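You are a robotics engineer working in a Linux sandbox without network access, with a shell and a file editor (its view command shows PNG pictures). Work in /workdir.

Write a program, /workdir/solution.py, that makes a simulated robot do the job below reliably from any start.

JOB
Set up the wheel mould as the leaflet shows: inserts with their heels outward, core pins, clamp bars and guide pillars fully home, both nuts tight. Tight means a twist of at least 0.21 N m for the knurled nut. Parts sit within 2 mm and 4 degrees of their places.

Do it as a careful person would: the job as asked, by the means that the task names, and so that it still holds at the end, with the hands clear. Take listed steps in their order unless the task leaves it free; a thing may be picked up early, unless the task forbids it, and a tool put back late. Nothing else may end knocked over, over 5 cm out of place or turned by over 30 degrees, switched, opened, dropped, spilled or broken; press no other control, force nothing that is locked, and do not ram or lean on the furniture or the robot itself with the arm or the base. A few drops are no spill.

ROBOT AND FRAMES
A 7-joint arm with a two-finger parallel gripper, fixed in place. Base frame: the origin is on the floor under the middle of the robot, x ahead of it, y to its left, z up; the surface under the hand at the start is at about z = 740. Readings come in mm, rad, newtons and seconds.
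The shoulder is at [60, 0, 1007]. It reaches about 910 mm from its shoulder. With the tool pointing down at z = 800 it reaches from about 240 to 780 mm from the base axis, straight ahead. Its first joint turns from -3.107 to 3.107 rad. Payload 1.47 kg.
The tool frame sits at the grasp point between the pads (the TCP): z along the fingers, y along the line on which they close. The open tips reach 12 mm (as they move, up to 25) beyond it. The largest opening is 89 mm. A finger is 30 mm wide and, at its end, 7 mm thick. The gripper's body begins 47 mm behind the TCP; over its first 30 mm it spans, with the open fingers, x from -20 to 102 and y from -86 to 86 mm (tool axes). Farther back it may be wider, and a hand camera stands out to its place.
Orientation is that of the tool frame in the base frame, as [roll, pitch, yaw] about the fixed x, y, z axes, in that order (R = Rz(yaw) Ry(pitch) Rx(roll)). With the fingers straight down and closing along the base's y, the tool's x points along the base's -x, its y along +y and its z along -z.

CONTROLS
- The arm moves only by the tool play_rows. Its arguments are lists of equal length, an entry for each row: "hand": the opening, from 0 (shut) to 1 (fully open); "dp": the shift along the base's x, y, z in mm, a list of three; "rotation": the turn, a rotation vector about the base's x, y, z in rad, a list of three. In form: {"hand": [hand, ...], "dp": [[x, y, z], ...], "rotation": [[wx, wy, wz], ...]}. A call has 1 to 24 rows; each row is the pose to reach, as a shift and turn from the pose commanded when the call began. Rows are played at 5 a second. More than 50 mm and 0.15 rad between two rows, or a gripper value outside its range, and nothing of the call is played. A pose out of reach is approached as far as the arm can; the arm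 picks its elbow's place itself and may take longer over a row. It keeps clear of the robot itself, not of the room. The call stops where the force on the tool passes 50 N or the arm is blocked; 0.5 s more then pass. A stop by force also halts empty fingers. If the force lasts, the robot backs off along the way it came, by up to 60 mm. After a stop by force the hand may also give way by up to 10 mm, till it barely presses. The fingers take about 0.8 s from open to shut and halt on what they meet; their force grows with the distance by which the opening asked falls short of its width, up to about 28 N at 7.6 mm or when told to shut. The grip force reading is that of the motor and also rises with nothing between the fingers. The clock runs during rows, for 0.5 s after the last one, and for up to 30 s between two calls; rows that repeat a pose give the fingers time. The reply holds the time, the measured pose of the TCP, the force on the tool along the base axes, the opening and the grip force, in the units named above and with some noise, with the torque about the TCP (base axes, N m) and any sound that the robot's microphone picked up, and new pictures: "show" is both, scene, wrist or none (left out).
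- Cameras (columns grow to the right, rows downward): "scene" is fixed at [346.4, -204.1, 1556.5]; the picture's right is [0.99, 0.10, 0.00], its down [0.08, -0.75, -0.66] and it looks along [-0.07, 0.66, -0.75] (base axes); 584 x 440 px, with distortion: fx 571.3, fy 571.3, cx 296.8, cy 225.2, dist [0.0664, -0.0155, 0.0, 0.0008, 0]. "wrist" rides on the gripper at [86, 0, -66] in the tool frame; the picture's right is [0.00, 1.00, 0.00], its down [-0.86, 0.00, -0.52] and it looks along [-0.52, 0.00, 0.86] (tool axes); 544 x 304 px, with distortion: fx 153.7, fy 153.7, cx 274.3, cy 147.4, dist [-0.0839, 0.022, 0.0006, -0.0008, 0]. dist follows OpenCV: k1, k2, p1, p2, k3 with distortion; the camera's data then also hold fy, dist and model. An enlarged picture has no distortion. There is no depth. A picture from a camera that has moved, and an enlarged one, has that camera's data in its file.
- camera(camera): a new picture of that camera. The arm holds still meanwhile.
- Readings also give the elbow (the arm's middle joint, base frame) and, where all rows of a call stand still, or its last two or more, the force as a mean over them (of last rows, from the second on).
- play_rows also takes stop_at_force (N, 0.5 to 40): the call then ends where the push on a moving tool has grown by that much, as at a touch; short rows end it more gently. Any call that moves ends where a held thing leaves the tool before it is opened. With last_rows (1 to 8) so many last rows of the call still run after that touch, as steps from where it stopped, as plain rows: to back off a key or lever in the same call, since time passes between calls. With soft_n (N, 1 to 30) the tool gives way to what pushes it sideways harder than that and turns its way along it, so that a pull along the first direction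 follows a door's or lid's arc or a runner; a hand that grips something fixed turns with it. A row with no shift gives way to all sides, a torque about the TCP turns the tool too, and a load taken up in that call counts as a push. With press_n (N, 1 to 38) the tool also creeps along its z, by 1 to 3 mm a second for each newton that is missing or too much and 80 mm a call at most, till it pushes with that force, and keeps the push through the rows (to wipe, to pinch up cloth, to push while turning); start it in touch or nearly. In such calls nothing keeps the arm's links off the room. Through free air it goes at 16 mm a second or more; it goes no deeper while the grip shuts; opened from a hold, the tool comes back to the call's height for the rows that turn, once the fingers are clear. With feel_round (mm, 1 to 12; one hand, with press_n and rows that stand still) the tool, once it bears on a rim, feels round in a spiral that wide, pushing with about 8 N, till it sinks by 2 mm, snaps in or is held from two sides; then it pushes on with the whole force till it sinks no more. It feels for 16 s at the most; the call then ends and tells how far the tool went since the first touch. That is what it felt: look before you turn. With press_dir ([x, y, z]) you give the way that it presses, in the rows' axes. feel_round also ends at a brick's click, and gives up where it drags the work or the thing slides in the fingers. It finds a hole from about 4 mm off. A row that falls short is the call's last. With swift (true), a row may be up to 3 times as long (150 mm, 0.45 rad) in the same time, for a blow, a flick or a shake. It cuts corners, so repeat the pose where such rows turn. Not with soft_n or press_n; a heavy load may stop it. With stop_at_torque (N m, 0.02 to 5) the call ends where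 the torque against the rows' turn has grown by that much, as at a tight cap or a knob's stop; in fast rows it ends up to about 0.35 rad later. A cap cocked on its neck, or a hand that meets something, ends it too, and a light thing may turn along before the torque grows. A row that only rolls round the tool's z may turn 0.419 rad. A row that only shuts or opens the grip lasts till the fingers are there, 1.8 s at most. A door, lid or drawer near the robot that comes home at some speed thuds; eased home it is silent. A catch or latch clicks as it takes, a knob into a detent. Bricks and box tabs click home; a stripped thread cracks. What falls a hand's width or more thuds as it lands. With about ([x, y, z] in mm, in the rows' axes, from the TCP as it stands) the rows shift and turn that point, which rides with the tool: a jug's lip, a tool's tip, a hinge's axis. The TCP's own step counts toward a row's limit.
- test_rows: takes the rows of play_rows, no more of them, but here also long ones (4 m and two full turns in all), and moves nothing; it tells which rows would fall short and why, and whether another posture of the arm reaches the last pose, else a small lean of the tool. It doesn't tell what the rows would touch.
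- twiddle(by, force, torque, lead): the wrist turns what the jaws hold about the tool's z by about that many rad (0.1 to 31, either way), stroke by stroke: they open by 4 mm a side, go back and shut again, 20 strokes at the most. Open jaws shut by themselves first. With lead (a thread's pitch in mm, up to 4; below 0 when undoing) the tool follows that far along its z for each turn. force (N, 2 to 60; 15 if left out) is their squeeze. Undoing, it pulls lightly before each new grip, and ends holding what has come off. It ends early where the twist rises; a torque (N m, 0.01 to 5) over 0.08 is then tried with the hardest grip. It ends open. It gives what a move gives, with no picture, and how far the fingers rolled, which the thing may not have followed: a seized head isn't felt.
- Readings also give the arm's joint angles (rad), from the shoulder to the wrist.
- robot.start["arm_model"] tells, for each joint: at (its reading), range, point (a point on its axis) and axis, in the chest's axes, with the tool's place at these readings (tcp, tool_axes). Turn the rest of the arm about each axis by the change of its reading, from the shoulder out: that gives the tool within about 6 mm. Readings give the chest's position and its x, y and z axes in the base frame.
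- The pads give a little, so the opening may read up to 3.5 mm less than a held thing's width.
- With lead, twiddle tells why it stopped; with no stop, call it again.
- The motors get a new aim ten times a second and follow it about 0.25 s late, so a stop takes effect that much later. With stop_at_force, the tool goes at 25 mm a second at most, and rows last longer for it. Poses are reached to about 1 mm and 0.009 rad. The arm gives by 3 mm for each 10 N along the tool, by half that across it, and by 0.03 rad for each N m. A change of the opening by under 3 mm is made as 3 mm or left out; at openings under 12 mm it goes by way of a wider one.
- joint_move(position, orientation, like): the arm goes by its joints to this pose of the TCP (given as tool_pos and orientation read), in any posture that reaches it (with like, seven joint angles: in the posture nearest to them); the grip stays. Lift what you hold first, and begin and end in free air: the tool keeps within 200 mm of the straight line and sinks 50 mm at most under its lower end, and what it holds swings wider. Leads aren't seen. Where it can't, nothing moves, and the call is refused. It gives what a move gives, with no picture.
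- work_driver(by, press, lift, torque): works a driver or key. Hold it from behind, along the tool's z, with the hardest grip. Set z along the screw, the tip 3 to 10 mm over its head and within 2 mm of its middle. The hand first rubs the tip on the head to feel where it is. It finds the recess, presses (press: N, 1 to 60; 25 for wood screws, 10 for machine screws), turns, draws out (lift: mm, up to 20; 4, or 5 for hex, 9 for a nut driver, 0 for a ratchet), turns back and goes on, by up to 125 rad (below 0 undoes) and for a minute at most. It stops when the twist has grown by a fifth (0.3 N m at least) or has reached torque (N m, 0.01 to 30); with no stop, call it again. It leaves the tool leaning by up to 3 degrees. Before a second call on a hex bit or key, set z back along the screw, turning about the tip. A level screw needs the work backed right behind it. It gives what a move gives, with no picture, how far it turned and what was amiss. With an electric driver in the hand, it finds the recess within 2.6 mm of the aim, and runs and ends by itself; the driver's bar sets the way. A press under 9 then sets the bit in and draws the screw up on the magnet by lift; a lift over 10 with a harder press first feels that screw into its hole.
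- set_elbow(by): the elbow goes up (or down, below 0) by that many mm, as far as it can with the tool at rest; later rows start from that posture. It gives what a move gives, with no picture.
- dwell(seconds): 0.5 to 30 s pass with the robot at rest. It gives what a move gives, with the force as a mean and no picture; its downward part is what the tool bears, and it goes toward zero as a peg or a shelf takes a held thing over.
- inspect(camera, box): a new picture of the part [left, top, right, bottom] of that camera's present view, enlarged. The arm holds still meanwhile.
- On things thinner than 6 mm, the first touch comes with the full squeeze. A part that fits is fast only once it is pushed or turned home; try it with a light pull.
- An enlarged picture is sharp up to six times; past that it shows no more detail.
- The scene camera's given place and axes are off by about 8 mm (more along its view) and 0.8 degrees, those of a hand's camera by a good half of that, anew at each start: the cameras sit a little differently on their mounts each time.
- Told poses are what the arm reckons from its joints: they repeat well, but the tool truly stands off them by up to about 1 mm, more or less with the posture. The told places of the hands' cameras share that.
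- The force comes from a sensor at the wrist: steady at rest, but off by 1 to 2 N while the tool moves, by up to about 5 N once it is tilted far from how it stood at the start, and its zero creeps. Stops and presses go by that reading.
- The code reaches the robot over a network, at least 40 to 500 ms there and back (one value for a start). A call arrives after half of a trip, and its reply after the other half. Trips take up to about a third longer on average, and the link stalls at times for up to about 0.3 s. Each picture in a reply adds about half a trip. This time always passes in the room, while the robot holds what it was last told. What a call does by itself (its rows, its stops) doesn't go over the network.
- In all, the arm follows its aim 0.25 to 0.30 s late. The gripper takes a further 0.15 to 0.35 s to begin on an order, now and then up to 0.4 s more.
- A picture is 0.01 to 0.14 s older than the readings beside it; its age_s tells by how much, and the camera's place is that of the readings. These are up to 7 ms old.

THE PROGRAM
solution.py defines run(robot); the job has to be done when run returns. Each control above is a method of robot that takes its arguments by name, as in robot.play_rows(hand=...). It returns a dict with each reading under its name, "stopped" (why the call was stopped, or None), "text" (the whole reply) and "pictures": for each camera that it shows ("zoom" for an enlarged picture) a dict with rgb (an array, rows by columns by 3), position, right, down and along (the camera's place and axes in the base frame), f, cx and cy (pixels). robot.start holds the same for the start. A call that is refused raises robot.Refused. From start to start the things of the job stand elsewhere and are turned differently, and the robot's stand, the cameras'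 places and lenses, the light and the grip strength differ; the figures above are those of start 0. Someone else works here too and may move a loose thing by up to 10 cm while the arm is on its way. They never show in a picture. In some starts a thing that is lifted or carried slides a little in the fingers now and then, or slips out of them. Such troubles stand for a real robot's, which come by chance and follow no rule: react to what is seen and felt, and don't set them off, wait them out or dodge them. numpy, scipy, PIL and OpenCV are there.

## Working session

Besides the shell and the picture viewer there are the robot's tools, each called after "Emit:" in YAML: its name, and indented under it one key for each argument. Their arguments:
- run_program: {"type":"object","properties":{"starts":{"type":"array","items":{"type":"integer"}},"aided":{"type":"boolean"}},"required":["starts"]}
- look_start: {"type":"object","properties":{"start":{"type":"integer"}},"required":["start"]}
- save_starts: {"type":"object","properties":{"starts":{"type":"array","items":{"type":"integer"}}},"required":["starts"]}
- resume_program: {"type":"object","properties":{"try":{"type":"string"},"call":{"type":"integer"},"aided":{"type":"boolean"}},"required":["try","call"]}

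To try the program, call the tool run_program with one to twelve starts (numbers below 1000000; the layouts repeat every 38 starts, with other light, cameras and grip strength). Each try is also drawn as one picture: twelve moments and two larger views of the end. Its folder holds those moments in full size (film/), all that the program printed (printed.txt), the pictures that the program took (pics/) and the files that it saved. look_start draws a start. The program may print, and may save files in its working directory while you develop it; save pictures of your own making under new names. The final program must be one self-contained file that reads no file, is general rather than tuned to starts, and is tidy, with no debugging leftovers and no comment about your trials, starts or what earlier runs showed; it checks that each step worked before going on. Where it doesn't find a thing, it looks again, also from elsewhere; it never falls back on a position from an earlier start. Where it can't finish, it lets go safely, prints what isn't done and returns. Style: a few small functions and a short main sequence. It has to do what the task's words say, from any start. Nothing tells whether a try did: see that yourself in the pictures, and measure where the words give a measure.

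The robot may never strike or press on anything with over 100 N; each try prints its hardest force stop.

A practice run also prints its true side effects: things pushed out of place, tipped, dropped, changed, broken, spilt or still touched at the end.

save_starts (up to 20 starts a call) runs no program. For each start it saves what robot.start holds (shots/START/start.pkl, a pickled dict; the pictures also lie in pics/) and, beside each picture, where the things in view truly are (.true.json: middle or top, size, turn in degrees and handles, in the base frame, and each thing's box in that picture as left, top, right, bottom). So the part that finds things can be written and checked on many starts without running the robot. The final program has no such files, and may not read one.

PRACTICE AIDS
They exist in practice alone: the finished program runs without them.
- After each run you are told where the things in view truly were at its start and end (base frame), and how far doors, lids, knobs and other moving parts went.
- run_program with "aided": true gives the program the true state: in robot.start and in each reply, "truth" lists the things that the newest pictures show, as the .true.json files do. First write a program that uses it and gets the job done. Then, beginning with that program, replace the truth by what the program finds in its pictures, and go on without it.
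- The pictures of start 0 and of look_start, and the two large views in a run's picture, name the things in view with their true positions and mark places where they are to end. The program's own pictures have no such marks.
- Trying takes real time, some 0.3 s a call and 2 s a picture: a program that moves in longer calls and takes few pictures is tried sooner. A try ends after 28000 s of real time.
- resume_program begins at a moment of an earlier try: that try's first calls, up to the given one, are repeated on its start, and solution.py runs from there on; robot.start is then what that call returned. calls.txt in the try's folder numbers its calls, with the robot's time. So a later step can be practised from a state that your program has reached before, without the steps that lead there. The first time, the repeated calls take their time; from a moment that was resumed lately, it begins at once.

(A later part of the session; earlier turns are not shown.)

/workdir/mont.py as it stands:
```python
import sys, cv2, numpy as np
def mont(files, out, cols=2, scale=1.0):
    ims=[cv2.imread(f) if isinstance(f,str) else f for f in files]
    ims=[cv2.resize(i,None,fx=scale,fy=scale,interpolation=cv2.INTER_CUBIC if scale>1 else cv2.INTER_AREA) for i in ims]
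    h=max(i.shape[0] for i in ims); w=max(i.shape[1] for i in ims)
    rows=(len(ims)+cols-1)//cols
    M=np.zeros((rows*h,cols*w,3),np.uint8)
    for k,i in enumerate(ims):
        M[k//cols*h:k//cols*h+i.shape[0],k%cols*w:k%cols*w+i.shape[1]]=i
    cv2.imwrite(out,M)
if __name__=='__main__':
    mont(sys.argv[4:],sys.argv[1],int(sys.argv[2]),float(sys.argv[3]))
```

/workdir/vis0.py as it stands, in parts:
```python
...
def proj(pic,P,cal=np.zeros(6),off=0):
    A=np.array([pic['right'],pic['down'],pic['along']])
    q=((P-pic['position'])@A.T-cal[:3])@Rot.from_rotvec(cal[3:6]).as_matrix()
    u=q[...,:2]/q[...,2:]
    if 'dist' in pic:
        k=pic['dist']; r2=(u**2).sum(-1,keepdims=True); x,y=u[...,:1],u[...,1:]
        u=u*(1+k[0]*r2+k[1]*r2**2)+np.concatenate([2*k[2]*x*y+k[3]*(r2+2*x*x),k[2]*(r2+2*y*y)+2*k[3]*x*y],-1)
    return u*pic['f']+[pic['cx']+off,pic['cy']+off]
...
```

View /workdir/v/a.png

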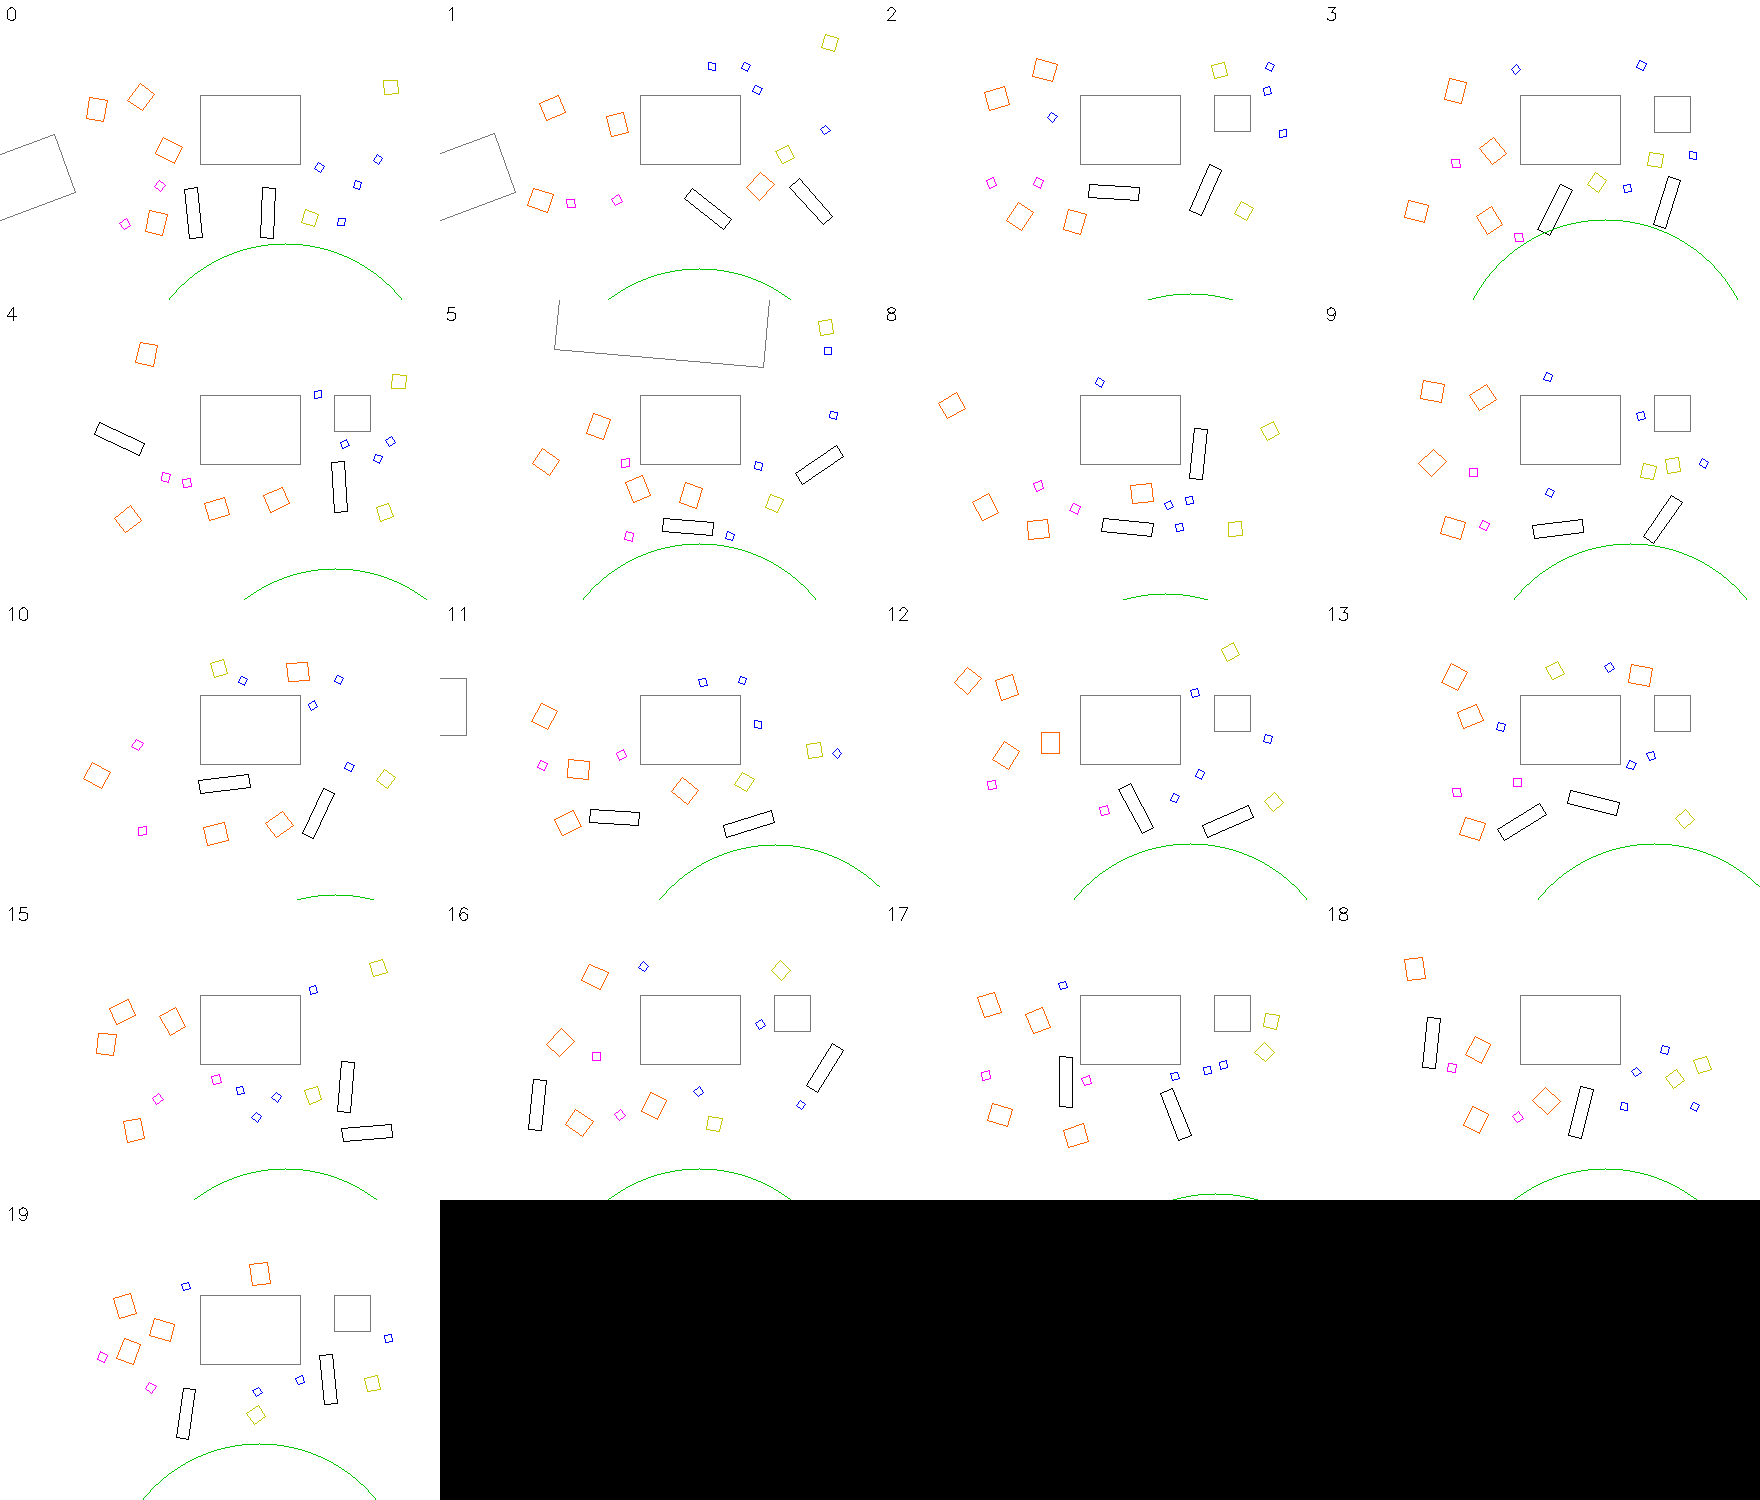

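```bash
cd /workdir; python3 - <<'E'
import json,numpy as np
for s in range(20):
    t=json.load(open(f'shots/{s}/pics/000_scene.true.json'))['things']+json.load(open(f'shots/{s}/pics/000_wrist.true.json'))['things']
    t=list({(x['name'],tuple(x['centre'])):x for x in t}.values())
    o=[]
    for x in t:
        r=np.hypot(x['centre'][0]-60,x['centre'][1]); az=np.degrees(np.arctan2(x['centre'][1],x['centre'][0]-60))
        if x['name'] in('cavity insert','core pin','clamp bar','guide pillar','knurled nut') and (r>690 or r<300): o.append((x['name'][-6:],round(r),round((x['yaw']-az)%180)))
        if x['name']=='mould bolster': o.append(('B',round(r),round(az),round(x['yaw']-az)))
    print(s,o)
E
python3 mont.py v/a.png 3 1 shots/{4,17,2,8,18,10}/pics/000_scene.png
```

```text
0 [('B', 498, 58, -103)]
1 [('ed nut', 741, 90), ('B', 538, 52, -97)]
2 [('insert', 778, 73), ('re pin', 721, 75), ('insert', 780, 50), ('ed nut', 705, 105), ('B', 608, 61, -106)]
3 [('mp bar', 300, 96), ('pillar', 266, 52), ('mp bar', 277, 41), ('B', 424, 10, -100)]
4 [('insert', 805, 137), ('mp bar', 702, 113), ('B', 576, 67, -112)]
5 [('re pin', 273, 74), ('mp bar', 298, 162), ('ed nut', 721, 25), ('B', 489, 52, -97)]
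6 []
7 [('re pin', 714, 32)]
8 [('insert', 788, 84), ('re pin', 702, 135), ('B', 595, 56, -101)]
9 [('insert', 712, 42), ('B', 512, 64, -109)]
10 [('re pin', 691, 138), ('ed nut', 729, 178), ('B', 593, 17, -107)]
11 [('mp bar', 285, 6), ('B', 498, 20, -110)]
12 [('insert', 701, 161), ('insert', 760, 99), ('B', 512, 64, -109)]
13 [('insert', 738, 116), ('B', 529, 69, -114)]
14 [('re pin', 715, 142), ('insert', 723, 150), ('insert', 735, 98)]
15 [('B', 547, 57, -102)]
16 [('B', 538, 52, -97)]
17 [('re pin', 758, 169), ('insert', 722, 169), ('insert', 804, 160), ('pillar', 703, 56), ('B', 622, 65, -110)]
18 [('insert', 781, 154), ('B', 547, 57, -102)]
19 [('B', 489, 52, -97)]
```

```bash
cd /workdir; mkdir -p src; cat > src/a_shapes.py <<'E'
"""Sets up the wheel mould: inserts, core pins, clamp bars, nuts, guide pillars.

Lengths are in mm and poses are 4 x 4 matrices in the base frame. A part's own
frame has its origin on its top face, on the axis of its hole, with z up.
"""
from dataclasses import dataclass

import cv2
import numpy as np
from numpy.linalg import inv, norm
from scipy.spatial.transform import Rotation

PI = np.pi
UP = np.array([0.0, 0.0, 1.0])


# ---------------------------------------------------------------- geometry

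def frame(at=(0, 0, 0), turn=(0, 0, 0)):
    pose = np.eye(4)
    pose[:3, :3] = Rotation.from_rotvec(turn).as_matrix()
    pose[:3, 3] = at
    return pose


def flat(x, y, z, yaw=0.0):
    return frame((x, y, z), (0, 0, yaw))


def raised(pose, by):
    return flat(0, 0, by) @ pose


def apply(pose, points):
    return np.asarray(points, float) @ pose[:3, :3].T + pose[:3, 3]


def rotvec(pose):
    return Rotation.from_matrix(pose[:3, :3]).as_rotvec()


def yaw_of(pose):
    return np.arctan2(-pose[0, 1], pose[1, 1])


def tilt_of(pose):
    return np.arccos(np.clip(pose[2, 2], -1, 1))


def apart(a, b):
    return norm(a[:2, 3] - b[:2, 3])


def wrap(angle):
    return (angle + PI) % (2 * PI) - PI


def line(a, b, step=2.5):
    """Edge samples: rows of point and tangent."""
    a, b = np.array(a, float), np.array(b, float)
    count = max(2, int(norm(b - a) / step))
    share = (np.arange(count)[:, None] + 1) / (count + 1)
    return np.hstack([a + (b - a) * share, np.tile((b - a) / norm(b - a), (count, 1))])


def chain(corners, z, step=2.5):
    return np.vstack([line((*a, z), (*b, z), step) for a, b in zip(corners, corners[1:])])


def rect(x0, x1, y0, y1, z, step=2.5):
    return chain([(x0, y0), (x1, y0), (x1, y1), (x0, y1), (x0, y0)], z, step)


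def ring(x, y, z, radius, count=24):
    t = np.arange(count) * 2 * PI / count
    cos, sin, nil = np.cos(t), np.sin(t), np.zeros(count)
    return np.stack([x + radius * cos, y + radius * sin, z + nil, -sin, cos, nil], 1)


def block(x0, x1, y0, y1, z0, z1, corner=0.0):
    """A solid: its pose, its half sizes and the radius of its upright corners."""
    low, high = np.array([x0, y0, z0], float), np.array([x1, y1, z1], float)
    return frame((low + high) / 2), abs(high - low) / 2, corner


def post(x, y, radius, z0, z1):
    return block(x - radius, x + radius, y - radius, y + radius, z0, z1, radius)


def moved(pose, solids):
    return [(pose @ at, half, corner) for at, half, corner in solids]


def distance(solids, points):
    """Signed distance from each point to the nearest solid."""
    nearest = np.full(points.shape[:-1], 1e3)
    for at, half, corner in solids:
        out = abs((points - at[:3, 3]) @ at[:3, :3]) - half + (corner, corner, 0)
        x, y, z = out[..., 0], out[..., 1], out[..., 2]
        side = np.hypot(x.clip(0), y.clip(0)) + np.maximum(x, y).clip(None, 0) - corner
        nearest = np.minimum(
            nearest, np.hypot(side.clip(0), z.clip(0)) + np.maximum(side, z).clip(None, 0))
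    return nearest


def skin(solids):
    """Points spread over the faces of block-shaped solids."""
    points = []
    for at, half, _ in solids:
        step = max(6, half.min() / 1.5)
        axes = [np.linspace(-h, h, int(2 * h / step) + 2) for h in half]
        grid = np.stack(np.meshgrid(*axes), -1).reshape(-1, 3)
        points.append(apply(at, grid[(abs(grid) >= half - 1e-6).any(1)]))
    return np.vstack(points)


# ---------------------------------------------------------------- the things

@dataclass(eq=False)
class Kind:
    name: str
    height: float
    edges: np.ndarray       # those at z = 0 outline the top face
    solids: list
    patch: np.ndarray       # points of the top face at which the colour is read
    colour: callable        # test of red, green and blue, relative to the bench top
    period: float = 0.0     # turn after which the top face looks alike; 0 if round
    grain: float = 1.0      # mm per pixel of the search
    width: float = 0.0      # between the fingers
    depth: float = 0.0      # of the fingertips below the top face
    seats: tuple = ()       # poses in the bolster's frame
    entry: float = 0.0      # height over its seat at which the part first meets it


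def both_ends(*seats):
    return tuple(flat(0, 0, 0, turn) @ seat for seat in seats for turn in (0, PI))


def bolster_edges():
    edges = [rect(-99.9, 99.9, -61.7, 61.7, 0, 5), rect(-7.7, 7.7, -44.9, 44.9, 12.8, 5),
             ring(0, 0, 12.8, 4.4, 12)]
    for s in (1, -1):
        edges += [ring(85.1 * s, 44.2 * s, 0, 7.95), ring(60 * s, 0, 26.7, 2.85, 10)]
        edges += [chain([(10 * s, 8.4 * t), (50.5 * s, 8.4 * t), (50.5 * s, 45.6 * t),
                         (10 * s, 45.6 * t)], 0, 4) for t in (1, -1)]
    return np.vstack(edges)


def insert_edges():
    h = 17.75
    return np.vstack(
        [rect(-h, h, -h, h, 0), ring(0, 0, 0, 14.1, 36), ring(0, 0, -4.7, 4.05, 12),
         line((-17.5, 1.25, 0), (-14.3, 1.25, 0), 1), line((-17.5, -1.25, 0), (-14.3, -1.25, 0), 1),
         chain([(h, -h), (23.8, -h), (23.8, h), (h, h)], -12), rect(-h, 23.8, -h, h, -26, 5)])


def steel(r, g, b):
    return g > 0.45 and r < 1.2 * g and b > 0.97 * g


BOLSTER = Kind(
    "bolster", 27.2, bolster_edges(),
    [block(-100, 100, -61.7, 61.7, -27.2, 0), block(-7.7, 7.7, -45, 45, 0, 12.8),
     post(60, 0, 4, 0, 26.7), post(-60, 0, 4, 0, 26.7), post(60, -38, 3, 0, 9.5),
     post(-60, 38, 3, 0, 9.5)],
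    rect(-90, 90, -55, 55, 0, 20), lambda r, g, b: g > 0.25 and b > g, period=PI, grain=2.5)
HOLDER = Kind(
    "pin holder", 20, np.vstack([rect(-36, 36, -36, 36, 0, 4)] + [
        ring(x, y, 0, 4.6, 12) for x in (-18, 18) for y in (-18, 18)]),
    [block(-36, 36, -36, 36, -20, 0)],
    ring(0, 0, 0, 10), lambda r, g, b: r > 1.15 * g > 1.2 * b, period=PI / 2, grain=2)
INSERT = Kind(
    "insert", 26, insert_edges(),
    [block(-17.75, 17.75, -17.75, 17.75, -26, 0), block(17, 23.8, -17.75, 17.75, -26, -12)],
    ring(0, 0, 0, 16), lambda r, g, b: r > 1.04 * g and b < 0.97 * g, period=PI / 2, grain=1.2,
    width=35.6, depth=10, seats=both_ends(flat(26.1, 27, 12.8), flat(26.1, -27, 12.8)), entry=26)
PIN = Kind(
    "core pin", 30, ring(0, 0, 0, 6, 40),
    [post(0, 0, 7, -16, 0), post(0, 0, 4, -30, -16)],
    ring(0, 0, 0, 3), steel, grain=0.7,
    width=14, depth=9, seats=both_ends(flat(26.1, 27, 24.1), flat(26.1, -27, 24.1)), entry=14)
BAR = Kind(
    "clamp bar", 12, np.vstack([rect(-15.5, 9.8, -49.8, 49.8, 0, 4), ring(0, 0, 0, 4.7),
                                ring(0, -38, 0, 3.45, 20)]),
    [block(-15.5, 9.8, -49.8, 49.8, -12, 0)],
    rect(-11, -7, -40, 40, 0, 10), lambda r, g, b: g < 0.75 and b > 0.95 * g, period=2 * PI,
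    grain=1.6, width=25.4, depth=6.5, seats=both_ends(flat(60, 0, 12.8)), entry=26)
NUT = Kind(
    "knurled nut", 14, np.vstack([ring(0, 0, 0, 13.45, 41), ring(0, 0, 0, 4.2, 30)]),
    [post(0, 0, 13.8, -14, 0)],
    ring(0, 0, 0, 9), lambda r, g, b: b < 0.8 * g and r < 1.5 * g, grain=1,
    width=27.3, depth=9, seats=both_ends(flat(60, 0, 26.8)), entry=14)
PILLAR = Kind(
    "guide pillar", 70, ring(0, 0, 0, 6.9, 40),
    [post(0, 0, 8, -70, 0)],
    ring(0, 0, 0, 3.5), steel, grain=0.7,
    width=16, depth=22, seats=both_ends(flat(85.1, 44.2, 46)), entry=24)
STEPS = (INSERT, PIN, BAR, NUT, PILLAR)


@dataclass(eq=False)
class Thing:
    kind: Kind
    pose: np.ndarray
    score: float = 1.0      # share of its edges that the pictures bear out

    def solids(self):
        return moved(self.pose, self.kind.solids)


SHOULDER = np.array([60.0, 0.0, 1007.0])
CAMERA = np.array([[0, -0.8564, -0.5163, 86], [1, 0, 0, 0], [0, -0.5163, 0.8564, -66], [0, 0, 0, 1]])
FULL_OPENING = 88.8


def tip_length(opening):
    """How far the fingertips reach beyond the TCP; the fingers swing on 55 mm links."""
    return np.sqrt(55 ** 2 - (opening / 2 - 8.9) ** 2) - 30.2


def hand_solids(opening):
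    tip, gap = tip_length(opening), opening / 2
    solids = [block(-22, 22, -50, 50, -77, -47), block(-40, 40, -60, 60, -150, -77),
              block(70, 104, -20, 20, -85, -47), block(-80, -40, -25, 25, -150, -90)]
    for s in (1, -1):
        solids += [block(-15, 15, s * gap, s * (gap + 7), tip - 17, tip),
                   block(-15, 15, s * gap, s * (gap + 15), tip - 36, tip - 17),
                   block(-17, 17, s * gap, s * (gap + 26), tip - 52, tip - 36),
                   block(-17, 17, s * min(gap, 20), s * (gap + 44), -77, tip - 52)]
    return solids
E
cat > src/b_vision.py <<'E'


# ---------------------------------------------------------------- seeing

class View:
    """A picture and its camera. `mount` corrects the camera's told pose, `blind` hides."""

    def __init__(self, picture, mount=np.eye(4), blind=()):
        self.told = np.eye(4)
        self.told[:3] = np.transpose([picture[k] for k in ("right", "down", "along", "position")])
        self.pose, self.blind = self.told @ mount, list(blind)
        self.f, self.centre = picture["f"], np.array([picture["cx"], picture["cy"]])
        self.dist = picture.get("dist", (0, 0))
        self.rgb = picture["rgb"]
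        self.image = cv2.GaussianBlur(self.rgb.astype(np.float32), (0, 0), 0.7)
        self.size = np.array(self.rgb.shape[1::-1])

    def project(self, points):
        local = (points - self.pose[:3, 3]) @ self.pose[:3, :3]
        ray = local[..., :2] / local[..., 2:].clip(1)
        r2 = (ray ** 2).sum(-1, keepdims=True).clip(None, 4)
        return ray * (1 + self.dist[0] * r2 + self.dist[1] * r2 ** 2) * self.f + self.centre

    def inside(self, pixels):
        return ((pixels > 3) & (pixels < self.size - 4)).all(-1)

    def sample(self, pixels):
        return cv2.remap(self.image, pixels.clip(-9, 9999).astype(np.float32), None,
                         cv2.INTER_LINEAR, borderMode=cv2.BORDER_REPLICATE)

    def sees(self, points, solids=()):
        rays = self.pose[:3, 3] - points
        length = norm(rays, axis=1, keepdims=True)
        rays, shown = rays / length, self.inside(self.project(points))
        near = points[:, None] + rays[:, None] * np.geomspace(2, 70, 18)[:, None]
        far = points[:, None] + rays[:, None] * (length - np.arange(45, 150, 4)).clip(2)[..., None]
        return shown & (distance(solids, near).min(1) > -0.3) & (distance(self.blind, far).min(1) > 0)

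    def edges_near(self, pixels, normals, reach):
        """Offset along each normal to the nearest clear edge, NaN where there is none."""
        steps = np.arange(-reach - 1.5, reach + 1.6, 0.5)
        across = pixels[:, None] + normals[:, None] * steps[:, None]
        along = (normals[:, ::-1] * (1.5, -1.5))[:, None]
        profile = sum(self.sample(across + k * along) for k in (-1, 0, 1)) / 3
        slope = norm(profile[:, 2:] - profile[:, :-2], axis=2)
        before, here, after, steps = slope[:, :-2], slope[:, 1:-1], slope[:, 2:], steps[2:-2]
        peak = (here >= before) & (here > after) & (here > 3.5)
        merit = peak * np.sqrt(here.clip(None, 30)) * np.exp(-(steps / reach) ** 2)
        best = np.arange(len(pixels)), merit.argmax(1)
        bend = (before - 2 * here + after)[best].clip(None, -1e-6)
        return np.where(peak[best], steps[best[1]] + 0.25 * (before - after)[best] / bend, np.nan)

    def match(self, edges, pose, reach):
        """Pairs model edges with picture edges at most `reach` mm away."""
        points = apply(pose, edges[:, :3])
        pixels = self.project(points)
        tangents = self.project(points + 0.1 * edges[:, 3:] @ pose[:3, :3].T) - pixels
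        normals = tangents[:, ::-1] * (1, -1) / norm(tangents, axis=1, keepdims=True).clip(1e-9)
        scale = self.f / norm(pose[:3, 3] - self.pose[:3, 3])
        return pixels, normals, self.edges_near(pixels, normals, max(2.0, reach * scale))

    def colour(self, points):
        return np.median(self.sample(self.project(points[None, :, :3]))[0], axis=0)


def shifted(pose, by):
    return pose @ frame(by[:3], by[3:6])


def fit(kind, pose, views, spread, others=(), reaches=(3, 1.5, 0.7), mount=None):
    """Lays a kind's edges on those of the views, starting from `pose`.

    `spread` tells how far the pose may be off, as shifts and turns in its own axes. With
    `mount`, the spread of the camera's seat on the hand, the views' cameras are fitted too.
    """
    spread = np.concatenate([spread, () if mount is None else mount])
    cameras, x = [view.pose for view in views], np.zeros(len(spread))

    def place(x):
        if mount is not None:
            for view, camera in zip(views, cameras):
                view.pose = shifted(camera, (x * spread)[6:])
        return shifted(pose, x * spread)

    def misses(x):
        at = place(x)
        return np.concatenate([((view.project(apply(at, points)) - pixels) * normals).sum(1)
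                               for view, points, pixels, normals in pairs])

    solids = moved(pose, kind.solids) + list(others)
    shown = [(view, kind.edges[view.sees(apply(pose, kind.edges[:, :3]), solids)]) for view in views]
    total = sum(len(edges) for _, edges in shown)
    if total < 0.3 * len(kind.edges):
        return Thing(kind, pose, 0.0)
    for reach in reaches:
        pairs = []
        for view, edges in shown:
            if len(edges):
                pixels, normals, off = view.match(edges, place(x), reach)
                ok = ~np.isnan(off)
                pairs.append((view, edges[ok, :3], (pixels + normals * off[:, None])[ok], normals[ok]))
        slopes = np.stack([(misses(x + 1e-3 * e) - misses(x)) / 1e-3 for e in np.eye(len(x))], 1)
        miss = misses(x)
        if len(miss) < 8:
            return Thing(kind, pose, 0.0)
        for _ in range(8):
            noise = max(0.35, 1.5 * np.median(abs(miss)))
            weighted = slopes.T / (noise ** 2 + miss ** 2) / 4
            step = -np.linalg.solve(weighted @ slopes + np.eye(len(x)), weighted @ miss + x)
            x, miss = x + step, miss + slopes @ step
    tolerance = np.concatenate([
        np.full(len(points), max(0.8, 0.3 * view.f / norm(pose[:3, 3] - view.pose[:3, 3])))
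        for view, points, _, _ in pairs])
    return Thing(kind, place(x), (abs(miss) < tolerance).sum() / total)


def edge_field(view, corner, shape, z, grain):
    """The view's edge directions, as doubled angles, in a level plane."""
    rows, columns = np.indices(shape) * grain
    pixels = view.project(np.stack([corner[0] + columns, corner[1] + rows, z + 0 * rows], -1))
    image = cv2.GaussianBlur(view.sample(pixels), (0, 0), 0.7)
    slope = cv2.Sobel(image, cv2.CV_32F, 1, 0) + 1j * cv2.Sobel(image, cv2.CV_32F, 0, 1)
    field = (slope ** 2).sum(-1) * view.inside(pixels)
    return (field / (abs(field) + 30 ** 2)).astype(np.complex64)


def likely_places(kind, view, z, centre, span, count):
    """Poses near `centre` at which the outline of the kind's top face shows best."""
    grain, top = kind.grain, kind.edges[kind.edges[:, 2] == 0]
    corner, shape = np.array(centre[:2]) - span, (int(2 * span / grain),) * 2
    field = edge_field(view, corner, shape, z, grain)
    half = int(norm(top[:, :2], axis=1).max() / grain) + 2
    yaws = np.linspace(0, kind.period, max(1, int(kind.period * half / 2.5)), endpoint=False)
    best, best_yaw = np.zeros(shape, np.float32), np.zeros(shape)
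    for yaw in yaws:
        spots = (top[:, 0] + 1j * top[:, 1]) * np.exp(1j * yaw) / grain
        kernel = np.zeros((2 * half + 1,) * 2, complex)
        np.add.at(kernel, (np.rint(spots.imag).astype(int) + half, np.rint(spots.real).astype(int) + half),
                  -((top[:, 3] + 1j * top[:, 4]) * np.exp(1j * yaw)) ** 2 / len(top))
        score = sum(cv2.filter2D(part(field), -1, part(kernel), borderType=cv2.BORDER_CONSTANT)
                    for part in (np.real, np.imag))
        best_yaw[score > best] = yaw
        best = np.maximum(best, score)
    peaks = np.argwhere((best == cv2.dilate(best, np.ones((9, 9)))) & (best > 0.25))
    peaks = sorted(map(tuple, peaks), key=lambda peak: -best[peak])[:count]
    return [Thing(kind, flat(*(corner + np.array(peak[::-1]) * grain), z, best_yaw[peak]), best[peak])
            for peak in peaks]
E
cat > t1.py <<'E'
import pickle,json,time
exec(open('src/a_shapes.py').read()+open('src/b_vision.py').read())
for s in range(20):
    d=pickle.load(open(f'shots/{s}/start.pkl','rb'))
    t=[x for x in json.load(open(f'shots/{s}/pics/000_scene.true.json'))['things'] if x['name']=='mould bolster']
    o=str(s)+' '+(str(t[0]['centre'][:2]) if t else '?')
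    for cam in ('scene','wrist'):
        t0=time.time()
        c=likely_places(BOLSTER,View(d['pictures'][cam]),767,(60,0),900,2)
        o+=' | '+' '.join(f"{k.pose[:2,3].round()} {np.degrees(yaw_of(k.pose)):.0f} {k.score:.2f}" for k in c)
    print(o,round(time.time()-t0,1))
E
python3 t1.py
```

```text
0 [323.0, 423.0] | [302. 408.] 134 0.79 [335. 370.] 128 0.39 | [308. 408.] 134 0.72 [270. 445.] 137 0.36 2.1
1 [394.0, 422.0] | [390. 432.] 134 0.78 [420. 398.] 131 0.43 | [395. 420.] 134 0.71 [722. 465.] 12 0.35 2.0
2 [359.0, 529.0] | [368. 520.] 134 0.83 [400. 485.] 131 0.55 | [352. 520.] 134 0.79 [382. 482.] 128 0.37 2.1
3 [478.0, 70.0] | [480.  62.] 92 0.71 [478. 110.] 92 0.46 | [470.  72.] 88 0.74 [470.  28.] 88 0.37 2.1
4 [288.0, 529.0] | [308. 532.] 134 0.71 [272. 565.] 137 0.41 | [285. 522.] 134 0.87 [322. 560.] 134 0.37 2.1
5 [359.0, 387.0] | [345. 398.] 134 0.84 [380. 360.] 131 0.37 | [350. 378.] 134 0.79 [385. 348.] 134 0.41 2.1
6 ? | [368. 372.] 134 0.82 [328. 408.] 137 0.41 | [352. 382.] 134 0.68 [388. 345.] 131 0.45 2.1
7 ? | [530. 252.] 137 0.67 [778. 418.] 70 0.43 | [530. 270.] 134 0.79 [568. 308.] 134 0.35 2.1
8 [394.0, 493.0] | [378. 482.] 134 0.83 [410. 445.] 128 0.36 | [385. 490.] 134 0.76 [732. 480.] 27 0.35 2.0
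9 [288.0, 458.0] | [292. 458.] 134 0.78 [260. 492.] 134 0.40 | [290. 448.] 134 0.76 [322. 410.] 128 0.42 2.0
10 [628.0, 170.0] | [610. 172.] 88 0.79 [608. 220.] 92 0.42 | [630. 168.] 88 0.78 [890.  48.] 168 0.43 1.9
11 [528.0, 170.0] | [522. 198.] 92 0.72 [520. 248.] 88 0.42 | [522. 165.] 92 0.80 [520. 218.] 95 0.41 2.0
12 [288.0, 458.0] | [295. 465.] 134 0.81 [328. 430.] 131 0.45 | [288. 448.] 134 0.63 [542. 595.] 55 0.41 1.9
13 [253.0, 493.0] | [250. 490.] 134 0.80 [215. 522.] 137 0.38 | [532. 542.] 55 0.34 [565. 588.] 43 0.34 1.9
14 ? | [395. 495.] 134 0.82 [358. 530.] 137 0.39 | [388. 480.] 134 0.85 [742. 528.] 43 0.48 1.9
15 [359.0, 458.0] | [358. 460.] 134 0.79 [322. 492.] 137 0.39 | [360. 448.] 134 0.67 [392. 412.] 134 0.36 1.8
16 [394.0, 422.0] | [345. 408.] 134 0.73 [312. 442.] 137 0.43 | [390. 415.] 134 0.81 [358. 445.] 134 0.34 1.8
17 [323.0, 564.0] | [308. 582.] 134 0.69 [342. 550.] 134 0.48 | [315. 560.] 134 0.86 [282. 590.] 134 0.38 1.9
18 [359.0, 458.0] | [320. 465.] 134 0.82 [358. 428.] 134 0.46 | [355. 450.] 134 0.87 [392. 488.] 134 0.37 1.8
19 [359.0, 387.0] | [388. 372.] 134 0.75 [120. 778.] 43 0.38 | [352. 382.] 134 0.76 [385. 345.] 128 0.39 2.0
```

```bash
cd /workdir; cat > src/c_arm.py <<'E'


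# ---------------------------------------------------------------- moving

class Trouble(Exception):
    """A step did not work."""


def tool_at(x, y, z, heading, lean=0.0):
    """The tool pointing down with the camera toward `heading`; a lean raises the camera."""
    return flat(x, y, z, heading) @ frame(turn=(PI, 0, 0)) @ frame(turn=(0, lean, 0))


def bearing(pose):
    return np.arctan2(pose[1, 3] - SHOULDER[1], pose[0, 3] - SHOULDER[0])


def roll_of(pose):
    """The last joint's turn: 0 with the camera away from the robot, which it cannot face."""
    return wrap(yaw_of(pose) - PI - bearing(pose))


def reachable(pose):
    offset = pose[:3, 3] - SHOULDER
    along = offset @ pose[:3, 2]
    wrist = np.hypot(along - 247, np.sqrt(offset @ offset - along ** 2) - 76)
    return wrist < 632 and norm(offset[:2]) > 215 and abs(roll_of(pose)) < 2.85


def within_reach(pose):
    """The pose, moved toward or away from the robot until it stands well in reach."""
    outward = np.array([np.cos(bearing(pose)), np.sin(bearing(pose)), 0])
    radius = (pose[:3, 3] - SHOULDER) @ outward
    longest = 76 + np.sqrt(615 ** 2 - (pose[2, 3] + 247 - SHOULDER[2]) ** 2)
    return frame(outward * (np.clip(radius, 270, longest) - radius)) @ pose


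class Arm:
    def __init__(self, robot):
        self.robot, self.state = robot, robot.start
        self.aim, self.opening = self.pose, robot.start["opening"]
        self.lens = robot.start["pictures"]["wrist"]
        self.camera = inv(self.pose) @ View(self.lens).told
        self.mount = np.eye(4)

    @property
    def pose(self):
        turn = Rotation.from_euler("xyz", self.state["orientation"]).as_rotvec()
        return frame(self.state["tool_pos"], turn)

    def rows(self, poses):
        return dict(hand=[float(np.clip(self.opening / FULL_OPENING, 0, 1))] * len(poses),
                    dp=[(pose[:3, 3] - self.aim[:3, 3]).tolist() for pose in poses],
                    rotation=[rotvec(pose @ inv(self.aim)).tolist() for pose in poses])

    def play(self, poses, **options):
        """Plays poses as rows; tells why the call stopped, if it did."""
        self.state = self.robot.play_rows(**self.rows(poses), **options)
        self.aim = poses[-1]
        if self.state["stopped"] or "press_n" in options:
            self.aim = self.pose
        elif norm(self.state["contact_force"]) < 6:
            error = inv(self.aim) @ self.pose
            share = 0.4 if norm(error[:3, 3]) < 1.2 else 1.0
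            self.aim = self.aim @ frame(share * error[:3, 3], share * rotvec(error))
        return self.state["stopped"]

    def path(self, goal, step):
        """Poses on the straight way to the goal, turning as the last joint allows."""
        start, last_joint = self.aim, self.state["joint angles"][6]
        roll = wrap(roll_of(start) + last_joint) - last_joint
        turn = roll_of(goal) - roll + wrap(bearing(goal) - bearing(start))
        rest = rotvec(inv(start) @ flat(0, 0, 0, -turn) @ goal)
        shift = goal[:3, 3] - start[:3, 3]
        count = int(1.3 * max(norm(shift) / step, (abs(turn) + norm(rest)) / 0.145)) + 1
        shares = np.arange(1, count + 1) / count
        shares -= 0.29 * np.sin(2 * PI * shares) / (2 * PI)
        poses = [flat(0, 0, 0, turn * s) @ start @ frame(turn=rest * s) for s in shares]
        for pose, s in zip(poses, shares):
            pose[:3, 3] = start[:3, 3] + shift * s
        return poses

    def move(self, *goals, step=45, **options):
        for goal in goals:
            poses = self.path(goal, step)
            for first in range(0, len(poses), 24):
                if stopped := self.play(poses[first:first + 24], **options):
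                    return stopped
        return None

    def go(self, *goals, step=45):
        if stopped := self.move(*goals, step=step):
            raise Trouble(f"the arm was stopped on its way: {stopped}")

    def grip(self, opening):
        self.opening = opening
        self.play([self.aim] * 2)

    def touch(self, depth, force=4):
        """Goes down by at most `depth`; tells whether something was met."""
        return bool(self.move(raised(self.aim, -depth), step=2.5, stop_at_force=force))

    def look(self, points=None):
        """A wrist picture, enlarged so that it just takes in the points."""
        blind = moved(self.pose, hand_solids(self.state["opening"])[4:])
        if points is None:
            return View(self.robot.camera(camera="wrist")["pictures"]["wrist"], self.mount, blind)
        whole = View(self.lens)
        whole.pose = self.pose @ self.camera @ self.mount
        pixels = whole.project(np.asarray(points))
        half = np.maximum(np.ptp(pixels, axis=0) / whole.size, 1 / 6).max().clip(0, 1) * whole.size / 2
        middle = ((pixels.min(0) + pixels.max(0)) / 2).clip(half, whole.size - half)
        box = np.concatenate([middle - half, middle + half]).round().astype(int).tolist()
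        return View(self.robot.inspect(camera="wrist", box=box)["pictures"]["zoom"], self.mount, blind)


def around(pose, x, y=None, z=(0,)):
    """The corners of a box about a pose."""
    y = x if y is None else y
    return apply(pose, [(a, b, c) for a in (-x, x) for b in (-y, y) for c in z])
E
cat > dev.py <<'E'


import pickle as _pk, time as _time, traceback as _tb
np.set_printoptions(precision=2, suppress=True, linewidth=200)
class _Rec:
    def __init__(s, r): s._r = r; s.log = [('start', {}, r.start)]; s.start = r.start; s.Refused = r.Refused
    def __getattr__(s, n):
        def f(**k):
            o = getattr(s._r, n)(**k); s.log.append((n, k, o)); return o
        return f
_run = run
def run(robot):
    global REC
    REC = _Rec(robot); t0 = _time.time()
    try: _run(REC)
    finally:
        _pk.dump(REC.log, open('log.pkl', 'wb')); print('real', round(_time.time() - t0), 'calls', len(REC.log))
E
cat > exp1.py <<'E'
def run(robot):
    arm=Arm(robot)
    c=max([k for p in robot.start['pictures'].values() for k in likely_places(BOLSTER,View(p),767.2,(60,0),900,1)],key=lambda k:k.score)
    B=c.pose
    if B[:2,1]@B[:2,3]<0: B=B@flat(0,0,0,PI)
    r=robot.set_elbow(by=200); arm.state=r; print(robot.start['elbow'],r['elbow'],r['joint angles'],r['stopped'])
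    arm.grip(88.8)
    views=[]
    for k,(x,y,h,hd) in enumerate([(30,-40,180,PI),(-70,0,120,PI*.75),(0,-60,150,PI/2),(-20,30,110,0),(0,-60,130,-PI/4)]):
        g=within_reach(B@tool_at(x,y,h,hd))
        if k==0: arm.go(raised(g,arm.pose[2,3]-g[2,3]))
        arm.go(g)
        v=arm.look(around(B,*((150,110) if k==0 else (108,70)))); views.append(v)
        if k==0:
            c=likely_places(BOLSTER,v,767.2,B[:2,3],200,1)[0]; B=c.pose
            if B[:2,1]@B[:2,3]<0: B=B@flat(0,0,0,PI)
            print(c.score)
        print(arm.state['joint angles'],roll_of(arm.pose))
    t=fit(BOLSTER,B,views,(8,8,0,0,0,.05),reaches=(10,7,5,3,2,1,.7),mount=(5,5,5,.012,.012,.012))
    B=t.pose; arm.mount=inv(views[0].told)@views[0].pose
    print(t.score,B[:3,3],np.degrees(yaw_of(B)),arm.mount[:3,3],rotvec(arm.mount)*1000)
    print([ (inv(B)@fit(BOLSTER,B,[v],(2,2,2,0,0,.02)).pose)[:3,3] for v in views])
    for x,hd in [(-230,0),(-30,0),(170,0),(230,PI),(30,PI),(-170,PI)]:
        g=within_reach(B@tool_at(x,-60,230,hd))
        arm.go(g)
        arm.look()
        arm.look(around(B@flat(x,0,0,hd)@flat(-5,0,0),130,190))
        print(arm.state['joint angles'],roll_of(arm.pose))
E
cat src/a_shapes.py src/b_vision.py src/c_arm.py exp1.py dev.py > solution.py
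```

```text
(no output)
```

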